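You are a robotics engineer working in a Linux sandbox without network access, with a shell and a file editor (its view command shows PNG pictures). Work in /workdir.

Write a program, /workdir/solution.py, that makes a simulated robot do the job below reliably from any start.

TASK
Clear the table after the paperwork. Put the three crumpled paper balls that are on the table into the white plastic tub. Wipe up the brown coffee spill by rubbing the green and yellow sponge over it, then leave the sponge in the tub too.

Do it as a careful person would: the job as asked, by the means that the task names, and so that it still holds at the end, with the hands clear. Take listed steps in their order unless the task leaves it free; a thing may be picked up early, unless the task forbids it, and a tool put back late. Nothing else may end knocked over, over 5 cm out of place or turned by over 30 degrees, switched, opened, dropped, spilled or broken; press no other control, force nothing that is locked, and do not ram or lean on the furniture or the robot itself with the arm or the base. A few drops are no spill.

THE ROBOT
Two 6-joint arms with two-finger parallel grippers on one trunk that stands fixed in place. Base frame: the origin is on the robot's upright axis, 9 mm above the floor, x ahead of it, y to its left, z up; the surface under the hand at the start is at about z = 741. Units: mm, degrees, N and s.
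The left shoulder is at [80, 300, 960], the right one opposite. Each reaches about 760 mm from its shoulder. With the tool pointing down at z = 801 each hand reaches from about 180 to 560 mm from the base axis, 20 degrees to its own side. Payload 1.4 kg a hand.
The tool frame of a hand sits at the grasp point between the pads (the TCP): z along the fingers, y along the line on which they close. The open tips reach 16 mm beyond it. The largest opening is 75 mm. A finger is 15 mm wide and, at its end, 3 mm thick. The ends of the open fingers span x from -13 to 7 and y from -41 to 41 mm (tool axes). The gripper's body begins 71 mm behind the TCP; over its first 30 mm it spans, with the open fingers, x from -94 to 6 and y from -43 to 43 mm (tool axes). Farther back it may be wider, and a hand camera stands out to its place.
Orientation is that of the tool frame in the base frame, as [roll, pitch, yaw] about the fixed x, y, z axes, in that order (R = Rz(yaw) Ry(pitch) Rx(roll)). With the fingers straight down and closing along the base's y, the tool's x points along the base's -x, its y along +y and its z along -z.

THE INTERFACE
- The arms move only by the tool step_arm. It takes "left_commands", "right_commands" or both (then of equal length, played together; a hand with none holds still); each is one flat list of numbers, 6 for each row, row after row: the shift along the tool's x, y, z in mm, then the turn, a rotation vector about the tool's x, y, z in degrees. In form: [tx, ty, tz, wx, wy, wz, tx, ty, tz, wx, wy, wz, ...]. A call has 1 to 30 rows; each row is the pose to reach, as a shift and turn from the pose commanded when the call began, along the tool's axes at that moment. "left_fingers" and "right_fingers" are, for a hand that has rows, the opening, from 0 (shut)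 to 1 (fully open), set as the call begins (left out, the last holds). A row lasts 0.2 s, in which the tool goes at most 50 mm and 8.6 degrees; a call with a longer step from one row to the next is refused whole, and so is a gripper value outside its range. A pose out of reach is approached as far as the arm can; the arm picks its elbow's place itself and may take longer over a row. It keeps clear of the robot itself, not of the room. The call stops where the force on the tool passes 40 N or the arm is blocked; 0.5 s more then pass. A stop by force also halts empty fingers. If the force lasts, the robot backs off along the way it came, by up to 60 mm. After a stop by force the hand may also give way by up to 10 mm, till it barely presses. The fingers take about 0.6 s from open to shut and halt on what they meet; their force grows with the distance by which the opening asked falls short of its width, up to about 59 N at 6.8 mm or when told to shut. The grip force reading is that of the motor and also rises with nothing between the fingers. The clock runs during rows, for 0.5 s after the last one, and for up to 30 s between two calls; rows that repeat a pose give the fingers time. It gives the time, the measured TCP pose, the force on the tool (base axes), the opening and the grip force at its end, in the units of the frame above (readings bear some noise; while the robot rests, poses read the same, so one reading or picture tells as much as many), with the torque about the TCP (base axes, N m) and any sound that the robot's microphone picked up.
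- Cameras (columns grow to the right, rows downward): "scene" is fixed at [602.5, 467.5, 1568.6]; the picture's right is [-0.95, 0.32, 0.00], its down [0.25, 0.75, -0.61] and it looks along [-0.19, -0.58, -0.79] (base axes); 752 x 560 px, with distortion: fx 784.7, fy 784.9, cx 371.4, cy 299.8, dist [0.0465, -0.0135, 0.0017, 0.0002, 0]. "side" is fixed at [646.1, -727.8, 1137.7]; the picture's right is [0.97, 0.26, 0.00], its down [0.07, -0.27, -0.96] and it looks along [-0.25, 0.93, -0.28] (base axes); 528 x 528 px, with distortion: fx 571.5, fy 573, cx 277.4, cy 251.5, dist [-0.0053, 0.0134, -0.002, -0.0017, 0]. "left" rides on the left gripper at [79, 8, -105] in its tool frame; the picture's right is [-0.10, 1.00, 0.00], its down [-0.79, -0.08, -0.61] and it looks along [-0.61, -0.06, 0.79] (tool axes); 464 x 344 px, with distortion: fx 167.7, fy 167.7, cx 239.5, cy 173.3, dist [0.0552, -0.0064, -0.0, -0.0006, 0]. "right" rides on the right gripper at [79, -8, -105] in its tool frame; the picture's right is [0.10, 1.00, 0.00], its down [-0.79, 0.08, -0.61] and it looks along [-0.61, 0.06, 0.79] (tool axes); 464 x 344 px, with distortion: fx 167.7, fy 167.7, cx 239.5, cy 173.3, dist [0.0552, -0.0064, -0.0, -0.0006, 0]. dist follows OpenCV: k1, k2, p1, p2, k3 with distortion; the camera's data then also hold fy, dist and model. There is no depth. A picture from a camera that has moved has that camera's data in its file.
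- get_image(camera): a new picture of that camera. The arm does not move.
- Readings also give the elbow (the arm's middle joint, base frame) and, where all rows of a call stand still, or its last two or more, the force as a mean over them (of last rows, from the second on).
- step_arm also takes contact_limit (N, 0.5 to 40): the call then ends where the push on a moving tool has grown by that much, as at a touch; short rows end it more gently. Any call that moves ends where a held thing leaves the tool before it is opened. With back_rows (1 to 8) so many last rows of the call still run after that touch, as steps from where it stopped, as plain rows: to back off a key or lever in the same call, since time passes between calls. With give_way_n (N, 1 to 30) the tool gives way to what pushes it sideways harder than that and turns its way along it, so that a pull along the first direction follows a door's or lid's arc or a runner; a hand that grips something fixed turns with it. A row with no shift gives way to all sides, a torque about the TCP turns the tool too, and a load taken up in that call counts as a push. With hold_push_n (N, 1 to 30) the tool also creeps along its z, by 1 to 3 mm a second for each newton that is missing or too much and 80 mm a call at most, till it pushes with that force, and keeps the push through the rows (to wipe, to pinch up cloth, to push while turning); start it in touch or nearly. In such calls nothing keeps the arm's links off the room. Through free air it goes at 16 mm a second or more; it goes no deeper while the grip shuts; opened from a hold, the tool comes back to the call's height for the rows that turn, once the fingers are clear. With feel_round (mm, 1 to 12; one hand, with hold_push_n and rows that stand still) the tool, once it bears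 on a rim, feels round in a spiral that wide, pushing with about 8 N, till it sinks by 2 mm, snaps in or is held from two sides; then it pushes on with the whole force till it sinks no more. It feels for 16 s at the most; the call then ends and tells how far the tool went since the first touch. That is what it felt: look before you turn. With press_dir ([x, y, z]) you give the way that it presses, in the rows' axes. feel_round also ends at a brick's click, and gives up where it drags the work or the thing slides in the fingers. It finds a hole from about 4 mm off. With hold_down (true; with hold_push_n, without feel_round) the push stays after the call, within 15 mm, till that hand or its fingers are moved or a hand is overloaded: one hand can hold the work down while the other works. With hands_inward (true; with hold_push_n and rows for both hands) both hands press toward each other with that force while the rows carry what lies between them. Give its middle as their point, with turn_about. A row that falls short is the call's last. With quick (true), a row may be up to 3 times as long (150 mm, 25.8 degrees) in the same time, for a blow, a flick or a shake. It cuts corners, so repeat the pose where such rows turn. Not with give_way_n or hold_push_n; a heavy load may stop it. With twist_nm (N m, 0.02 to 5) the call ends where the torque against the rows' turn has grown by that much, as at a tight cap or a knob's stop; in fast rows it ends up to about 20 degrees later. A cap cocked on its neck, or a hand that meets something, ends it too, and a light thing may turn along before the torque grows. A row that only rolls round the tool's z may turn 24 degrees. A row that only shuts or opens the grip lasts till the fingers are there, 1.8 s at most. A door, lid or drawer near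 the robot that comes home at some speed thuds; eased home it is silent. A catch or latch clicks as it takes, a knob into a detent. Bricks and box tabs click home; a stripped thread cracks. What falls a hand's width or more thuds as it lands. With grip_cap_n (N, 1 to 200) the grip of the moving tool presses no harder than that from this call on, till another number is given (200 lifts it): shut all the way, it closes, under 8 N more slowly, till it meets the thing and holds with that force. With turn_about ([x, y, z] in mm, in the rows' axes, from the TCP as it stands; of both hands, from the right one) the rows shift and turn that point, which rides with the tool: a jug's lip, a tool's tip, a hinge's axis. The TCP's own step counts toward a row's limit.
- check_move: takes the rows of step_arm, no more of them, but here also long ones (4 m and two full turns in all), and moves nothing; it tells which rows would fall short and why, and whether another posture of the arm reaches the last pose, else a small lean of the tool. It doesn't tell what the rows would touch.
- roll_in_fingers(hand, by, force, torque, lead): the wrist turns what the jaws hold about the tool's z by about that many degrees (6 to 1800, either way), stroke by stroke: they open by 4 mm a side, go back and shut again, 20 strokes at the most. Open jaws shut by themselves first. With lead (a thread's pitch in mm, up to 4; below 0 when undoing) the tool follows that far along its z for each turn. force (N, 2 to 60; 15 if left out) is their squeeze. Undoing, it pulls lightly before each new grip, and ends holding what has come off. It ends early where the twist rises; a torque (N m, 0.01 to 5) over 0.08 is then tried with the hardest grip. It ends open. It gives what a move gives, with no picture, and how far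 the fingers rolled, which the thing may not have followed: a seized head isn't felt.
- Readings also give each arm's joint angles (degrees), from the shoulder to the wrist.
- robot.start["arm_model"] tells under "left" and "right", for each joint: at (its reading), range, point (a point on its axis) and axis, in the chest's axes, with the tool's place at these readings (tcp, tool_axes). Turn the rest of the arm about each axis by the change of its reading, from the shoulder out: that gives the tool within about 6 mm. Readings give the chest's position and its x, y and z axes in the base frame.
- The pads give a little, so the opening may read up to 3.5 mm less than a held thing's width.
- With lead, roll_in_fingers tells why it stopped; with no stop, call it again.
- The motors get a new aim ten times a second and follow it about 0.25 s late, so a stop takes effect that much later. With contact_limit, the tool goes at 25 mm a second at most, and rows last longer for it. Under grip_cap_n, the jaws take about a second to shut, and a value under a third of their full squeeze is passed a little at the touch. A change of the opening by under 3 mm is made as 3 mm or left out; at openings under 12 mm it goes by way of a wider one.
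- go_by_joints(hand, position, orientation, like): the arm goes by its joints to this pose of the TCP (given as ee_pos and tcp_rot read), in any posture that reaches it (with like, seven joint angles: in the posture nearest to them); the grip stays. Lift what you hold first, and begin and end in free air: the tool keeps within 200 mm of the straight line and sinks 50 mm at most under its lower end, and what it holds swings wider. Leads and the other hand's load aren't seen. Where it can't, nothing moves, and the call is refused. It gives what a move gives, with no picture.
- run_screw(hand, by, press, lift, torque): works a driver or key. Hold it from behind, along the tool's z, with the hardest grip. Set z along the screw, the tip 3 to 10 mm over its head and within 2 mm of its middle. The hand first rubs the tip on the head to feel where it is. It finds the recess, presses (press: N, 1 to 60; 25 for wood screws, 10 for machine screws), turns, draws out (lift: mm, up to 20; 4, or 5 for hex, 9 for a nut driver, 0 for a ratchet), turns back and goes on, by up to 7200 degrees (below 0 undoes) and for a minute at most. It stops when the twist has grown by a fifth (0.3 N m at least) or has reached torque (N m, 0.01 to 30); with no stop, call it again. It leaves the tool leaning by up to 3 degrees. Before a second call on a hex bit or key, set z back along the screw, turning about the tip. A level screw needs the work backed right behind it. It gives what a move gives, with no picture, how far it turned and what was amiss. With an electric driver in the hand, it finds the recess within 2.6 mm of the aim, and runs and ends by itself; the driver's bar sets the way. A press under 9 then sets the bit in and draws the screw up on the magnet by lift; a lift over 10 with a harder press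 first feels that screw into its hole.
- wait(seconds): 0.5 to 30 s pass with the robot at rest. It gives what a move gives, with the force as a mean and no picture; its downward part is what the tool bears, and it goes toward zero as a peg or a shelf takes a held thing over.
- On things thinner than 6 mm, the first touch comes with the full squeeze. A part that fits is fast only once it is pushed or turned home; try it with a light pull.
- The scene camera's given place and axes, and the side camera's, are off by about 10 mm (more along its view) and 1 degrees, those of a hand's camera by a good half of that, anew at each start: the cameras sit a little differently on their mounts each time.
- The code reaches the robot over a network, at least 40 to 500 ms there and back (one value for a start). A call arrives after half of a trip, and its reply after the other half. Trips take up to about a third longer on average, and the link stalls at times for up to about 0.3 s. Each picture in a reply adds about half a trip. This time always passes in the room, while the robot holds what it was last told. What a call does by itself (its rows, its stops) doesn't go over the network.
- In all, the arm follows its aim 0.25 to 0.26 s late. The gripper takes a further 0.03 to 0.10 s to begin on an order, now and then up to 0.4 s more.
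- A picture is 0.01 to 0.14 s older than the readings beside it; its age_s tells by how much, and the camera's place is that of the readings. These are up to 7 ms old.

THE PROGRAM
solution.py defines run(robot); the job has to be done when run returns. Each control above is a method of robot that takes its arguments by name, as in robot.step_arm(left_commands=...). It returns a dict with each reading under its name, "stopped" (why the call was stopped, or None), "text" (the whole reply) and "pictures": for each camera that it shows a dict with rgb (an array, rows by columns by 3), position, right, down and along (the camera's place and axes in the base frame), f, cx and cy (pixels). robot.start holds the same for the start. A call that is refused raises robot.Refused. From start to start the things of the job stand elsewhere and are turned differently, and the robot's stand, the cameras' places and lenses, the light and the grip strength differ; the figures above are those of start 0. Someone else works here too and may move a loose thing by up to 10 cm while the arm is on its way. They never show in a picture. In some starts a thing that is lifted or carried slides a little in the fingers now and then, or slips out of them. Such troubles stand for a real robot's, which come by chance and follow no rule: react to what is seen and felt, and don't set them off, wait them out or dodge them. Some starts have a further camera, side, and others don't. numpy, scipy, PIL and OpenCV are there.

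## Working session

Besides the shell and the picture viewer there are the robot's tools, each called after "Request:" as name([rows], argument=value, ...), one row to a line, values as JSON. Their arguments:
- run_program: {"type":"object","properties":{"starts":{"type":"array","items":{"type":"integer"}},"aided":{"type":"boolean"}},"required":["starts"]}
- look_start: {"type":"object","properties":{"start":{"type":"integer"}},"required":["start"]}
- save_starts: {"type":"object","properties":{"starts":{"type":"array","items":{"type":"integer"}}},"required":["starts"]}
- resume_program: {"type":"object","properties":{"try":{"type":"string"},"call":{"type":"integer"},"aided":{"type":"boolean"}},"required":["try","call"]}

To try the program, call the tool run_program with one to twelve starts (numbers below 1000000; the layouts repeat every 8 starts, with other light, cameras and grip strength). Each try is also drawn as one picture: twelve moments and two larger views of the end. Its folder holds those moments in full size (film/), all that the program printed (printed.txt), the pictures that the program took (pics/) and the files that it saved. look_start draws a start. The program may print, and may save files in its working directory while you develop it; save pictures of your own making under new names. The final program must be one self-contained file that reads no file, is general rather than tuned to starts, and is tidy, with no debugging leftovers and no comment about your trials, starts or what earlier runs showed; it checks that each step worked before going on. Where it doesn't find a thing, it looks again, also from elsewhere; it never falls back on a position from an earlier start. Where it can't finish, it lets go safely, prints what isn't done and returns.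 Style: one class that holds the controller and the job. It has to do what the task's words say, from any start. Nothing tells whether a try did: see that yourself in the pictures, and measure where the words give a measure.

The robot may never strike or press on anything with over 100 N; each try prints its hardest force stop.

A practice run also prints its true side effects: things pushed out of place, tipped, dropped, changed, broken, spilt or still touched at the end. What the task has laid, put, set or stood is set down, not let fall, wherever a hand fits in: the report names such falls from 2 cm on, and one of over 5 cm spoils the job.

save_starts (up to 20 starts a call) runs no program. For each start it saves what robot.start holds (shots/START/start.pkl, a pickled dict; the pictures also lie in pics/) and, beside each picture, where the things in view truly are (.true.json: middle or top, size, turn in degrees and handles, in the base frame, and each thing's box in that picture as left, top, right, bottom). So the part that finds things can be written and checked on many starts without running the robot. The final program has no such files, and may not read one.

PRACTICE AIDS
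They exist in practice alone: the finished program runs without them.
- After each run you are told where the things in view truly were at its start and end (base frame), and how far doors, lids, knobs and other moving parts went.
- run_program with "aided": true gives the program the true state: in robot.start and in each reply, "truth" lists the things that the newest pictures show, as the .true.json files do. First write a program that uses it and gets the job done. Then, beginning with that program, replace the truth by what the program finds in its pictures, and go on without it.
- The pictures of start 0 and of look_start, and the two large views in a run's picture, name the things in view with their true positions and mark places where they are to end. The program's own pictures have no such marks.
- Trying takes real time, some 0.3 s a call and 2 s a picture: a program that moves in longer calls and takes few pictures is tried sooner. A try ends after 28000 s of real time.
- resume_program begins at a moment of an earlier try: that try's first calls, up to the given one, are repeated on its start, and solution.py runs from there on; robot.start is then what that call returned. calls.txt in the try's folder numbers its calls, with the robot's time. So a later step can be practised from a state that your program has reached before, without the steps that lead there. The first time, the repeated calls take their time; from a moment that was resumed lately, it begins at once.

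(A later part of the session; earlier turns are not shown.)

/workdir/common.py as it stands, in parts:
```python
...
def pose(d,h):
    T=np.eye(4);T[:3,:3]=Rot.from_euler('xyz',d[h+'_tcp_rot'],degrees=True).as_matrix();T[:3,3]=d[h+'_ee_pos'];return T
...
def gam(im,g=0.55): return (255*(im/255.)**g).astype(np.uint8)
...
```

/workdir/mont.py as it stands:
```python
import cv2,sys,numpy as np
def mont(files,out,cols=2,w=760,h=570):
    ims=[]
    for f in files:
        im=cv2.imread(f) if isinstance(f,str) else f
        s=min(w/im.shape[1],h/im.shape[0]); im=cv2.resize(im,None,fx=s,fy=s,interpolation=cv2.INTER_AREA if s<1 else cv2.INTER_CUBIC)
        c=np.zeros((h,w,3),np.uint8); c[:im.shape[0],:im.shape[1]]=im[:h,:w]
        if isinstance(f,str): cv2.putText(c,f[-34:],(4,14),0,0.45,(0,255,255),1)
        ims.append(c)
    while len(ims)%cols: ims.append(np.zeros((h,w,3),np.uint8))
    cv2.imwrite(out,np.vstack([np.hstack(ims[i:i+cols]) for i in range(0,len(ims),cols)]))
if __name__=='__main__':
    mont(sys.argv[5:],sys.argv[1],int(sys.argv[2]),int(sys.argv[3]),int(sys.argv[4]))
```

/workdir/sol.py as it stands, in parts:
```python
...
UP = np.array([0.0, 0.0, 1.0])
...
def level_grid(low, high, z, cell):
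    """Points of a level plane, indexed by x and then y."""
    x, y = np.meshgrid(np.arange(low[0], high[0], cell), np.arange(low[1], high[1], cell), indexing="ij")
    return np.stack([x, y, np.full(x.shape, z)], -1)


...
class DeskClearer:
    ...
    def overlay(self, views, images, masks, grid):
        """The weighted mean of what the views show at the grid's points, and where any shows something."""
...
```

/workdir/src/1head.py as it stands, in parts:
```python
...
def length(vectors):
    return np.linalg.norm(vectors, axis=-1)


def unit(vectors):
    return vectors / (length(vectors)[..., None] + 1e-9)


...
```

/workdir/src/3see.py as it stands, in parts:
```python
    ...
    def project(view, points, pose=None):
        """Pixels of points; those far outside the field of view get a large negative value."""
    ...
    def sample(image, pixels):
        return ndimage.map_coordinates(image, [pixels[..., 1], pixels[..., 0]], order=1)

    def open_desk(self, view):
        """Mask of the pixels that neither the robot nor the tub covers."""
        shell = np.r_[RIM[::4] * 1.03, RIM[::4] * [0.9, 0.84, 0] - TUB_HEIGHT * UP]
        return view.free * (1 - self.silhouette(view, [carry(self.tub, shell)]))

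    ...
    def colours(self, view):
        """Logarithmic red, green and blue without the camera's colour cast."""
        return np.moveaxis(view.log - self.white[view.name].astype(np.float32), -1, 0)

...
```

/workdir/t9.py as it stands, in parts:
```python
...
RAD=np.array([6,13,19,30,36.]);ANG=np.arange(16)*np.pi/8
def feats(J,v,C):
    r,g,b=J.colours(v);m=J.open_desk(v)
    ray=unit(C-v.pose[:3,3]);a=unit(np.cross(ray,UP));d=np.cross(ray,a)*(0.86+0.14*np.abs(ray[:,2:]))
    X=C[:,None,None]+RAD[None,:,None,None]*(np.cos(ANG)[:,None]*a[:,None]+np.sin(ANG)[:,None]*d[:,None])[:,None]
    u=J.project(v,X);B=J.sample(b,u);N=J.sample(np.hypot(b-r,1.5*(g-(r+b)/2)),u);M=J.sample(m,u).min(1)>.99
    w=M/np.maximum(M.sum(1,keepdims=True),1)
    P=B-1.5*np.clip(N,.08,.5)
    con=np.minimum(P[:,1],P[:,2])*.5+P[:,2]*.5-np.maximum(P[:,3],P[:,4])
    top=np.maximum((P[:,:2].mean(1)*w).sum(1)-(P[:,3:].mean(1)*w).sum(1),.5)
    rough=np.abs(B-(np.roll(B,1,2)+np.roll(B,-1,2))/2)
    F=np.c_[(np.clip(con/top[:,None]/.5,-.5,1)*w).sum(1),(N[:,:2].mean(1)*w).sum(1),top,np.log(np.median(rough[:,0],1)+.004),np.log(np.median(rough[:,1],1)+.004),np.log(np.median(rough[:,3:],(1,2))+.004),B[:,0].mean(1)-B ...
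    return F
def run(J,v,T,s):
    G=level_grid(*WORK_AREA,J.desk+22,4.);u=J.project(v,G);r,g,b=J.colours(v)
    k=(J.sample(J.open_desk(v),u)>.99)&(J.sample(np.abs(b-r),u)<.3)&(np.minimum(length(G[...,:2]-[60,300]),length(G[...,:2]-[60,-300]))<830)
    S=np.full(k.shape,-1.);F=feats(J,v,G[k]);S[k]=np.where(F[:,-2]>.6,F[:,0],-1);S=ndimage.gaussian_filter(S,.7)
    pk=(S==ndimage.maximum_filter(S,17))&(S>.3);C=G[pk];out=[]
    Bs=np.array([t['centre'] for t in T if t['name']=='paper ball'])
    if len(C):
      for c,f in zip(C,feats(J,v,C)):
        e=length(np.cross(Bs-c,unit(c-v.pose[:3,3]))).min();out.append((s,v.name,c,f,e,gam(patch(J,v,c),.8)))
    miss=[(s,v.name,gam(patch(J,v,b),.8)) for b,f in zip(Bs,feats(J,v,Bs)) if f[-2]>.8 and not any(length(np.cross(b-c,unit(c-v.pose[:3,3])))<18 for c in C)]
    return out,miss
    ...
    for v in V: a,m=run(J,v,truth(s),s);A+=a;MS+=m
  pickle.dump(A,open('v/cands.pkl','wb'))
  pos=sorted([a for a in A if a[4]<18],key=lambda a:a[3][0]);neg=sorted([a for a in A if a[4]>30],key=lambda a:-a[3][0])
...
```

View /workdir/v/a.png

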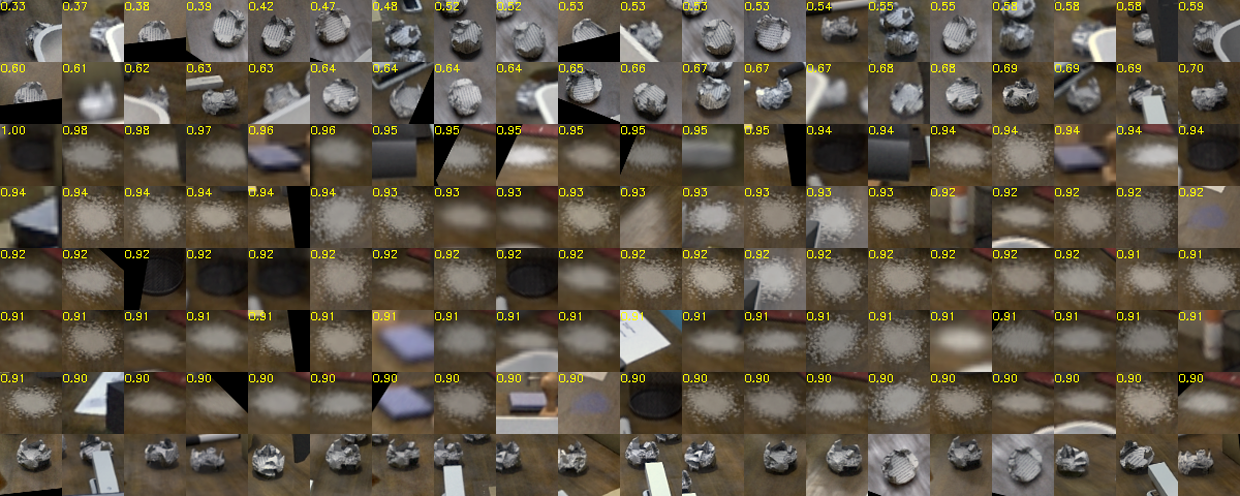

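```bash
cd /workdir; python3 - <<'E'
s=open('t9.py').read()
a=s.index('def feats');b=s.index('def run(')
s=s[:a]+'''NAMES='round tint contrast rough0 rough1 roughout b01 b12 halo oblong vis res tex bright roundP roundT tex2 outspread'.split()
def feats(J,v,C):
    r,g,b=J.colours(v);m=J.open_desk(v)
    tex=np.log(cv2.GaussianBlur(np.abs(b-cv2.GaussianBlur(b,(0,0),1.5)),(0,0),1.0)+.005)
    ray=unit(C-v.pose[:3,3]);a=unit(np.cross(ray,UP));d=np.cross(ray,a)*(0.86+0.14*np.abs(ray[:,2:]))
    X=C[:,None,None]+RAD[None,:,None,None]*(np.cos(ANG)[:,None]*a[:,None]+np.sin(ANG)[:,None]*d[:,None])[:,None]
    u=J.project(v,X);B=J.sample(b,u);N=J.sample(np.hypot(b-r,1.5*(g-(r+b)/2)),u);M=J.sample(m,u).min(1)>.99;T=J.sample(tex,u)
    w=M/np.maximum(M.sum(1,keepdims=True),1);mean=lambda x:(x*w).sum(1)
    P=B-1.5*np.clip(N,.08,.5)
    con=np.minimum(P[:,1],P[:,2])*.5+P[:,2]*.5-np.maximum(P[:,3],P[:,4])
    top=np.maximum(mean(P[:,:2].mean(1)-P[:,3:].mean(1)),.8)
    cP=np.clip(con/top[:,None]/.7,-.5,1);cT=np.clip((np.minimum(T[:,1],T[:,2])-T[:,3:].mean(1))/1.3,-.5,1)
    rough=np.abs(B-(np.roll(B,1,2)+np.roll(B,-1,2))/2)
    F=np.c_[mean(np.maximum(cP,cT)),mean(N[:,:2].mean(1)),top,np.log(np.median(rough[:,0],1)+.004),np.log(np.median(rough[:,1],1)+.004),np.log(np.median(rough[:,3:],(1,2))+.004),mean(B[:,0]-B[:,1]),mean(B[:,1]-B[:,2]),np.median(B[:,3]-B[:,4],1),np.abs(mean((P[:,2]-mean(P[:,2])[:,None])*np.exp(2j*ANG)))/top,M.mean(1),np.log(v.picture['f']/length(C-v.pose[:3,3])),mean(T[:,:2].mean(1)),np.minimum(mean(B[:,:2].mean(1))-np.median(g),.6),mean(cP),mean(cT),mean(T[:,4]),mean(np.abs(P[:,4]-mean(P[:,4])[:,None]))]
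    return F
'''+s[b:].replace('F[:,-2]','F[:,10]').replace('f[-2]','f[10]').replace("<830)","<830)&(unit(v.pose[:3,3]-G)[...,2]>.3)").replace("if f[10]>.8","if f[10]>.8 and unit(v.pose[:3,3]-b)[2]>.33")
open('t9.py','w').write(s)
E
python3 t9.py | head -1; cat > t10.py <<'E'
from t9 import *
from scipy.optimize import minimize
A=[a for a in pickle.load(open('v/cands.pkl','rb')) if (a[4]<16 or a[4]>35) and a[3][11]>np.log(.3)]
X=np.array([a[3] for a in A]);y=np.array([a[4]<16 for a in A])*2.-1;mu=X.mean(0);sd=X.std(0);Z=(X-mu)/sd
def fit(cols):
    D=np.c_[Z[:,cols],np.ones(len(Z))]
    f=lambda w:(np.logaddexp(0,-y*(D@w)).sum()+.3*w[:-1]@w[:-1],-D.T@(y/(1+np.exp(y*(D@w))))+.6*np.r_[w[:-1],0])
    r=minimize(f,np.zeros(D.shape[1]),jac=True);return r.fun,r.x,D@r.x
cols=[]
for k in range(9):
    c=min((c for c in range(X.shape[1]) if c not in cols),key=lambda c:fit(cols+[c])[0]);cols.append(c);l,w,s=fit(cols)
    print(NAMES[c],round(l,1),'fn',((s<0)&(y>0)).sum(),'fp',((s>0)&(y<0)).sum(),'of',(y>0).sum(),(y<0).sum(),w[:-1]/sd[cols],(w[-1]-w[:-1]@(mu/sd)[cols]).round(2))
print(np.median(X[y>0][:,cols],0))
o=np.argsort(s)
def lab(i): im=A[i][5].copy();cv2.putText(im,'%.1f'%s[i],(0,9),0,.35,(0,255,255));return im
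mont([lab(i) for i in [i for i in o if y[i]>0][:20]+[i for i in o[::-1] if y[i]<0][:40]],'v/a.png',20,62,62)
E
python3 t10.py
```

```text
435 4026 31
round 310.7 fn 55 fp 50 of 342 2705 [26.14] -22.61
tint 242.6 fn 34 fp 39 of 342 2705 [ 19.72 -28.61] -14.83
rough0 196.7 fn 33 fp 30 of 342 2705 [ 19.76 -34.73   1.52] -8.59
roundP 154.0 fn 26 fp 21 of 342 2705 [ 13.86 -32.45   2.4    6.21] -4.05
outspread 142.9 fn 23 fp 19 of 342 2705 [  9.11 -32.2    2.61   6.99  -4.1 ] 1.54
oblong 133.2 fn 23 fp 19 of 342 2705 [  9.51 -30.53   2.82   5.8   -4.57  -6.77] 3.83
b12 131.3 fn 21 fp 16 of 342 2705 [ 10.9  -30.49   2.62   5.1   -4.9   -6.22  -1.45] 2.68
tex 128.6 fn 21 fp 15 of 342 2705 [  9.6  -31.41   2.22   5.4   -4.91  -6.88  -1.96   0.87] 4.88
bright 127.0 fn 20 fp 16 of 342 2705 [  9.47 -29.82   2.22   4.98  -4.97  -7.05  -2.5    0.94   1.08] 4.99
[ 0.92  0.04 -3.55  0.84  0.21  0.09  0.15 -2.87  0.6 ]
```

View /workdir/v/a.png

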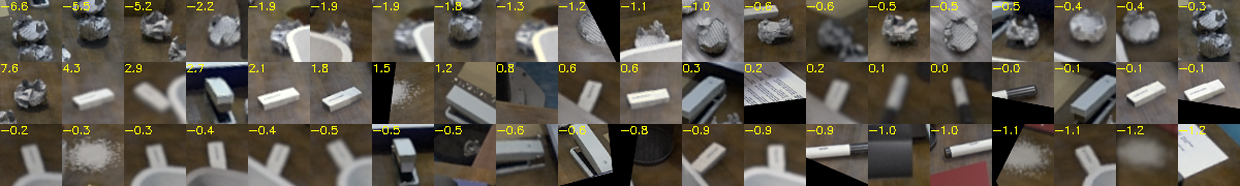

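```bash
cd /workdir; cat > t10.py <<'E'
from t9 import *
from scipy.optimize import minimize
A=[a for a in pickle.load(open('v/cands.pkl','rb')) if (a[4]<16 or a[4]>35) and a[3][11]>np.log(.3)]
t=np.linspace(-45,45,60);R=np.hypot(*np.meshgrid(t,t))
def more(im):
    L=np.log(cv2.GaussianBlur(im.astype(np.float32),(0,0),.8)+6);b=L[...,0];gy,gx=np.gradient(b);g=(gx+1j*gy)
    k=(R<28)&ndimage.binary_erosion(im.max(2)>2,iterations=3);m=np.abs(g[k]);e=g[k]/(m+1e-9)
    tint=np.hypot(L[...,0]-L[...,2],1.5*(L[...,1]-(L[...,0]+L[...,2])/2))
    br=b[R<20]
    return [abs((m*e**2).sum())/(m.sum()+1e-6),abs((m*e**4).sum())/(m.sum()+1e-6),np.log(np.percentile(np.abs(g[R<14]),25)+.002),np.percentile(tint[R<20],70),np.percentile(br,95)-np.percentile(br,70),np.median(tint[R<16])]
NAMES+=['coh2','coh4','g25','tint70','peak','tint50']
X=np.array([np.r_[a[3],more(a[5])] for a in A]);y=np.array([a[4]<16 for a in A])*2.-1;mu=X.mean(0);sd=X.std(0);Z=(X-mu)/sd
def fit(cols):
    D=np.c_[Z[:,cols],np.ones(len(Z))]
    f=lambda w:(np.logaddexp(0,-y*(D@w)).sum()+.3*w[:-1]@w[:-1],-D.T@(y/(1+np.exp(y*(D@w))))+.6*np.r_[w[:-1],0])
    r=minimize(f,np.zeros(D.shape[1]),jac=True);return r.fun,r.x,D@r.x
cols=[]
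for k in range(8):
    c=min((c for c in range(X.shape[1]) if c not in cols),key=lambda c:fit(cols+[c])[0]);cols.append(c);l,w,s=fit(cols)
    print(NAMES[c],round(l,1),'fn',((s<0)&(y>0)).sum(),'fp',((s>0)&(y<0)).sum(),w[:-1]/sd[cols],(w[-1]-w[:-1]@(mu/sd)[cols]).round(2))
print(np.median(X[y>0][:,cols],0))
o=np.argsort(s);print([(A[i][0],A[i][1],A[i][2]) for i in o[::-1] if y[i]<0][:1])
def lab(i): im=A[i][5].copy();cv2.putText(im,'%.1f'%s[i],(0,9),0,.35,(0,255,255));return im
mont([lab(i) for i in [i for i in o if y[i]>0][:20]+[i for i in o[::-1] if y[i]<0][:20]],'v/a.png',20,62,62)
E
python3 t10.py
cat > t11.py <<'E'
from common import *
from sol import *
from mont import mont
I=[]
for f in sorted(glob.glob('v/cal*.pkl'))[:5]:
    J,V=pickle.load(open(f,'rb'));G=level_grid(J.tub[:2,3]-[280,600],J.tub[:2,3]+[480,400],J.desk,3.);M=[J.open_desk(v) for v in V]
    r,g,b=[J.overlay(V,[J.colours(v)[c] for v in V],M,G)[0] for c in range(3)]
    I.append([gam(np.clip(np.exp(np.dstack([b,g,r]))-6,0,255),.7)]+[cv2.cvtColor(np.clip(x*255,0,255).astype(np.uint8),8) for x in(r-g,g-b)])
mont([i[k] for k in range(3) for i in I],'v/b.png',5,334,254)
E
python3 t11.py
```

```text
round 310.7 fn 55 fp 50 [26.14] -22.61
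coh4 162.8 fn 24 fp 48 [ 21.91 -11.52] -16.47
g25 93.4 fn 10 fp 12 [ 24.5  -18.93   2.48] -7.75
tint70 55.4 fn 6 fp 6 [ 17.3  -15.21   2.88 -30.78] 2.15
bright 46.4 fn 1 fp 3 [ 16.12 -14.18   3.57 -25.06   3.54] 3.8
outspread 44.7 fn 2 fp 3 [ 14.32 -14.13   3.57 -23.86   3.41  -3.06] 6.13
tex 43.4 fn 1 fp 3 [ 13.26 -15.15   2.78 -24.73   3.28  -2.9    1.11] 7.53
roundP 42.3 fn 2 fp 3 [ 10.18 -14.88   2.7  -24.41   2.87  -3.11   1.6    2.15] 10.23
[ 0.92  0.09 -3.74  0.04  0.6   0.21 -2.87  0.84]
[(14, 'side', array([682., 106., 765.]))]
```

View /workdir/v/a.png

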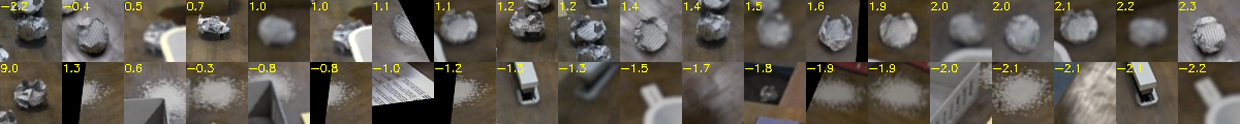

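View /workdir/v/b.png

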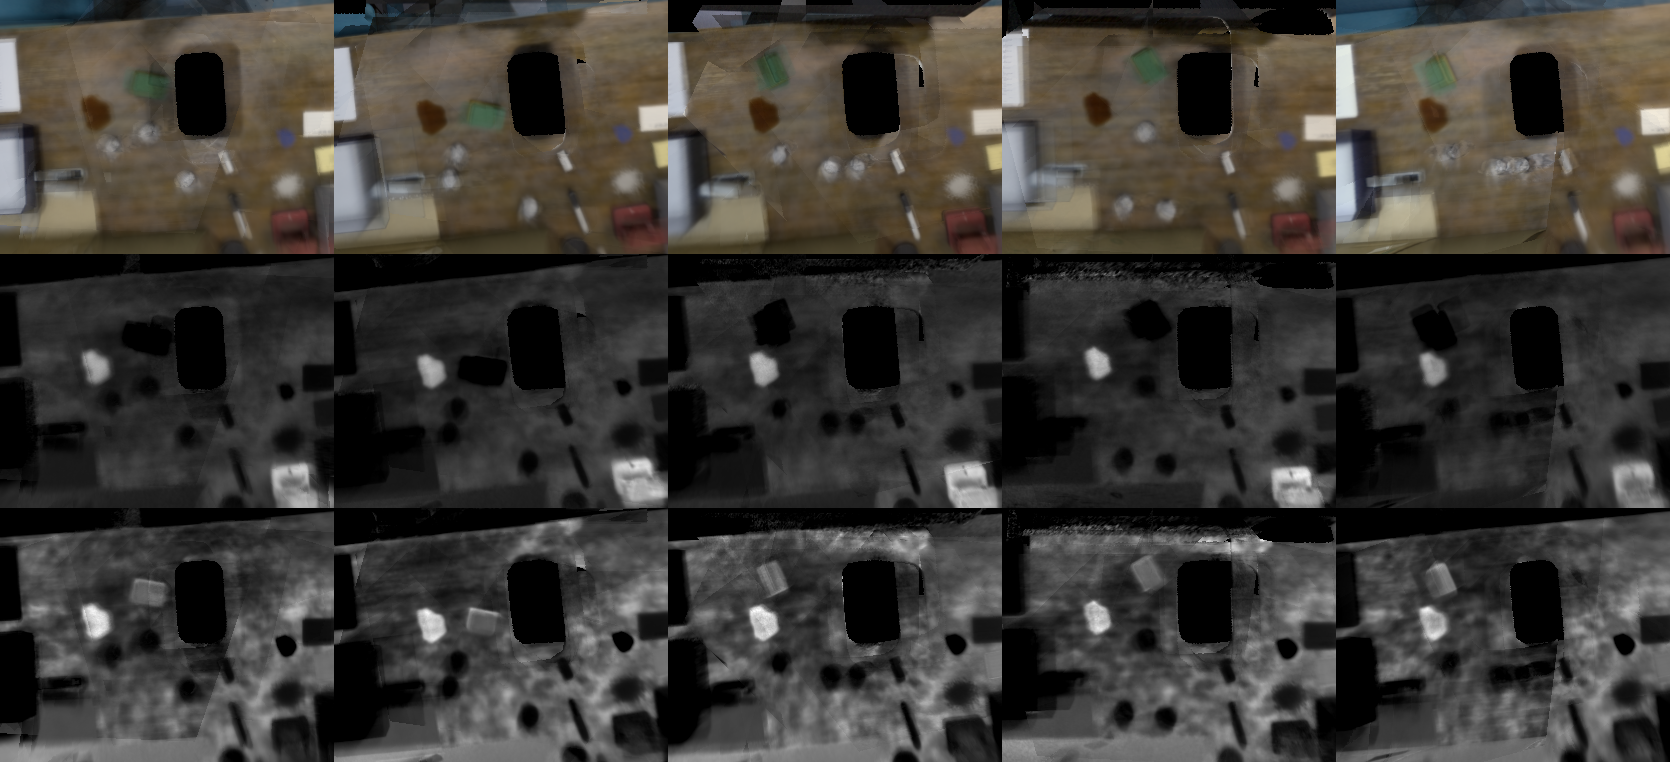

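```bash
cd /workdir && ls && cat src/1head.py src/2arm.py
```

```text
build.py
cal
common.py
lib0.py
lst.py
lst2.py
mont.py
pics
runs
shots
sol.py
solution.py
src
start0
t1.py
t10.py
t11.py
t2.py
t3.py
t4.py
t5.py
t6.py
t7.py
t8.py
t9.py
v
"""Clears a desk: three paper balls go into the tub, the coffee is wiped up, and the sponge follows.

Lengths are in mm and angles in degrees. Poses are 4 x 4 matrices in the base frame. A "posture" is
[azimuth, shoulder, elbow, wrist pitch, wrist swing, wrist roll] of one arm.
"""
from types import SimpleNamespace

import cv2
import numpy as np
from scipy import ndimage, optimize
from scipy.spatial.transform import Rotation

HANDS = ("left", "right")
UP = np.array([0.0, 0.0, 1.0])
FINGERS_DOWN = np.diag([-1.0, 1.0, -1.0])

# The robot.
SHOULDER_OFFSET = 20.0
LINKS = np.array([264.0, 252.2, 74.0])
ELBOW_STRAIGHT = 13.74
WRIST_TO_TCP = np.array([44.0, 0.0, 166.3])
POSTURE_MIN = np.array([-110.0, -40.0, 22.0, -86.0, -60.0, -114.0])
POSTURE_MAX = np.array([110.0, 114.0, 168.0, 86.0, 60.0, 114.0])
LOOKOUT = np.array([0.0, 5.0, 75.0, 84.0, 0.0, 0.0])
FOLDED = np.array([0.0, -20.0, 115.0, 84.0, 0.0, 0.0])
FULL_OPENING = 75.0
BASE_PLATE = np.array([[-60.0, -405.0, 835.0], [172.0, 405.0, 895.0]])
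# Outline of an open finger as the hand's camera sees it, in tool axes.
FINGER_OUTLINE = np.array([(7, 62, -52), (7, 49.5, -22), (7, 43.5, 0), (7, 40.5, 15), (6, 37.5, 16),
                           (-6, 37.5, 16), (-21, 38, -3), (-38, 39, -26), (-50, 39.5, -33)])

# The things.
DESK_HEIGHT_GUESS = 745.0
TUB_HALF, TUB_CORNER, TUB_HEIGHT, TUB_FLOOR = np.array([135.0, 85.0]), 42.0, 100.0, 4.0
SPONGE_HALF, SPONGE_HEIGHT = np.array([45.0, 30.0]), 30.0
BALL_COUNT, BALL_RADIUS, BALL_MIDDLE = 3, 25.0, 21.0
WORK_AREA = np.array([[110.0, -850.0], [900.0, 850.0]])


def turn(axis, degrees):
    """Rotation matrices about the axis "x", "y" or "z"."""
    angle = np.radians(degrees)
    k = "xyz".index(axis)
    i, j = (k + 1) % 3, (k + 2) % 3
    matrix = np.zeros(np.shape(angle) + (3, 3))
    matrix[..., k, k] = 1
    matrix[..., i, i] = matrix[..., j, j] = np.cos(angle)
    matrix[..., j, i] = np.sin(angle)
    matrix[..., i, j] = -np.sin(angle)
    return matrix


def frame(position, axes=np.eye(3)):
    pose = np.zeros(np.broadcast_shapes(np.shape(position)[:-1], axes.shape[:-2]) + (4, 4))
    pose[..., :3, :3], pose[..., :3, 3], pose[..., 3, 3] = axes, position, 1
    return pose


def nudge(step):
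    """The pose that a shift and a rotation vector stand for."""
    return frame(step[..., :3], Rotation.from_rotvec(step[..., 3:], degrees=True).as_matrix())


def step_between(a, b):
    """Shift and rotation vector from pose a to pose b, in the axes of a."""
    change = np.linalg.inv(a) @ b
    return np.concatenate([change[..., :3, 3], Rotation.from_matrix(change[..., :3, :3]).as_rotvec(degrees=True)], -1)


def shifted(pose, shift):
    return frame(pose[..., :3, 3] + shift, pose[..., :3, :3])


def carry(pose, points):
    """Points that are given in the axes of a pose, or of many poses."""
    return points @ np.swapaxes(pose[..., :3, :3], -1, -2) + pose[..., None, :3, 3]


def length(vectors):
    return np.linalg.norm(vectors, axis=-1)


def unit(vectors):
    return vectors / (length(vectors)[..., None] + 1e-9)


def combinations(*ranges):
    return np.stack(np.meshgrid(*ranges, indexing="ij"), -1).reshape(-1, len(ranges)).astype(float)


def level_grid(low, high, z, cell):
    """Points of a level plane, indexed by x and then y."""
    x, y = np.meshgrid(np.arange(low[0], high[0], cell), np.arange(low[1], high[1], cell), indexing="ij")
    return np.stack([x, y, np.full(x.shape, z)], -1)


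def outside_box(points, half, corner):
    """Signed distance from the outline of a rounded rectangle about the origin."""
    x, y = np.abs(points[..., 0]) - half[0] + corner, np.abs(points[..., 1]) - half[1] + corner
    return np.hypot(np.maximum(x, 0), np.maximum(y, 0)) + np.minimum(np.maximum(x, y), 0) - corner


def trace(corners, spacing):
    """Evenly spaced points along a chain of corners, and the chain's direction at each."""
    run = np.r_[0, np.cumsum(length(np.diff(corners, axis=0)))]
    stops = np.arange(spacing / 2, run[-1] - 0.1, spacing)
    here, ahead = (np.stack([np.interp(at, run, c) for c in corners.T], -1) for at in (stops, stops + 0.1))
    return here, unit(ahead - here)


def box_outline(half, corner, spacing):
    """Points and directions round a level rounded rectangle, counter-clockwise."""
    spokes = turn("z", np.add.outer([0, 90, 180, 270], np.linspace(0.1, 89.9, 10)).ravel())[:, :, 0]
    corners = np.sign(spokes) * np.r_[half - corner, 0] + corner * spokes
    return trace(np.r_[corners, corners[:1]], spacing)


RIM, RIM_RUN = box_outline(TUB_HALF, TUB_CORNER, 8.0)


class DeskClearer:
    """Controls both arms, finds the things with the cameras and does the job."""

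    def __init__(self, robot):
        self.robot = robot
        self.reading = robot.start
        pictures = robot.start["pictures"]
        self.fixed_cameras = [name for name in pictures if name not in HANDS]
        self.error = {name: np.zeros(6) for name in pictures}
        self.white = {name: np.array([-0.1, -0.03, 0.13]) for name in pictures}
        self.shoulder = {hand: self.shoulder_of(robot.start, hand) for hand in HANDS}
        self.aim = {hand: self.read_pose(hand) for hand in HANDS}
        self.told_mount = {hand: np.linalg.inv(self.aim[hand]) @ self.told_pose(pictures[hand]) for hand in HANDS}
        self.mount = dict(self.told_mount)
        self.desk = DESK_HEIGHT_GUESS
        self.tub = None

    # ------------------------------------------------------------------ kinematics

    @staticmethod
    def shoulder_of(start, hand):
        """The point of the arm's upright first axis that is level with its second."""
        first, second = start["arm_model"][hand]["point"][:2]
        return np.array(start["chest position"]) + [first[0], first[1], second[2]]

    def wrist_of(self, hand, poses):
        """The wrist's place from the shoulder, the arm's azimuth, and the tool's pitch, swing and roll."""
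        wrist = poses[..., :3, 3] - poses[..., :3, :3] @ WRIST_TO_TCP - self.shoulder[hand]
        azimuth = np.degrees(np.arctan2(wrist[..., 1], wrist[..., 0]))
        m = turn("z", -azimuth) @ poses[..., :3, :3] @ FINGERS_DOWN
        angles = [np.arctan2(m[..., 0, 2], m[..., 2, 2]), -np.arcsin(np.clip(m[..., 1, 2], -1, 1)),
                  np.arctan2(m[..., 1, 0], m[..., 1, 1])]
        return wrist, azimuth, np.degrees(np.stack(angles, -1))

    @staticmethod
    def tool_axes(azimuth, pitch, swing, roll):
        return turn("z", azimuth) @ turn("y", pitch) @ turn("x", swing) @ turn("z", roll) @ FINGERS_DOWN

    def posture_of(self, hand, poses):
        """Inverse kinematics; a pose beyond reach gives a straight elbow, which is outside the limits."""
        wrist, azimuth, angles = self.wrist_of(hand, poses)
        pitch, swing, roll = np.moveaxis(angles, -1, 0)
        upper, fore, last = LINKS
        out = length(wrist[..., :2]) - SHOULDER_OFFSET + last * np.sin(np.radians(pitch))
        up = wrist[..., 2] + last * np.cos(np.radians(pitch))
        bend = np.arccos(np.clip((out ** 2 + up ** 2 - upper ** 2 - fore ** 2) / (2 * upper * fore), -1, 1))
        shoulder = np.degrees(np.arctan2(out, up) - np.arctan2(fore * np.sin(bend), upper + fore * np.cos(bend)))
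        elbow = np.degrees(bend) + ELBOW_STRAIGHT
        return np.stack([azimuth, shoulder, elbow, 180 + pitch - shoulder - elbow, swing, roll], -1)

    def link_ends(self, hand, postures):
        """Shoulder, elbow, end of the forearm and wrist."""
        slopes = np.radians(np.cumsum(postures[..., 1:4], -1) - [0, ELBOW_STRAIGHT, 0])
        links = LINKS[:, None] * np.stack([np.sin(slopes), 0 * slopes, np.cos(slopes)], -1)
        ends = np.cumsum(np.concatenate([0 * links[..., :1, :], links], -2), -2) + [SHOULDER_OFFSET, 0, 0]
        return carry(frame(self.shoulder[hand], turn("z", postures[..., 0])), ends)

    def pose_of(self, hand, postures):
        axes = self.tool_axes(postures[..., 0], postures[..., 1:4].sum(-1) - 180, postures[..., 4], postures[..., 5])
        return frame(self.link_ends(hand, postures)[..., 3, :] + axes @ WRIST_TO_TCP, axes)

    def corrected(self, hand, poses, error):
        """Poses with a shift and an error in the wrist's pitch, swing and roll added."""
        _, azimuth, angles = self.wrist_of(hand, poses)
        return frame(poses[..., :3, 3] + error[:3], self.tool_axes(azimuth, *np.moveaxis(angles + error[3:], -1, 0)))

    def posture_for(self, hand, poses):
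        """The postures that truly bring the tool to these poses."""
        return self.posture_of(hand, self.corrected(hand, poses, -self.error[hand]))

    def true_pose(self, hand, postures):
        return self.corrected(hand, self.pose_of(hand, postures), self.error[hand])

    def read_pose(self, hand):
        axes = Rotation.from_euler("xyz", self.reading[hand + "_tcp_rot"], degrees=True).as_matrix()
        return frame(self.reading[hand + "_ee_pos"], axes)

    def tool(self, hand):
        """Where the tool truly is now."""
        return self.corrected(hand, self.read_pose(hand), self.error[hand])

    def opening(self, hand):
        return self.reading[hand + "_grip_width"]

    def azimuth(self, hand, point):
        x, y = point[:2] - self.shoulder[hand][:2]
        return np.degrees(np.arctan2(y, x))

    def arm_solids(self, hand, posture, opening, own_camera):
        """Corners of convex solids that enclose an arm; for its own camera only the gripper, and tightly."""
        tool = self.true_pose(hand, posture)
        if own_camera:
            finger = np.array([(9, -2, 18), (9, 5, 18), (-8, -2, 18), (9, 29, -60), (9, -2, -60), (-66, -2, -60)])
            fingers = [(finger + [0, opening / 2, 0]) * [1, side, 1] for side in (-1, 1)]
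            return [carry(tool, solid) for solid in fingers + [combinations([-95, 9], [-66, 66], [-50, -130])]]
        parts = [combinations([-12, 15], [-52, 52], [24, -50]), combinations([-102, 15], [-72, 72], [-25, -90]),
                 combinations([-85, -5], [-40, 40], [-90, -200]), combinations([0, 110], [-28, 28], [-95, -140])]
        ends = self.link_ends(hand, posture)
        cube = combinations(*[[-1, 1]] * 3) @ turn("z", posture[0]).T
        links = [np.r_[ends[i] + size * cube, ends[i + 1] + size * cube] for i, size in enumerate((42, 58, 62))]
        return [carry(tool, part) for part in parts] + links
```

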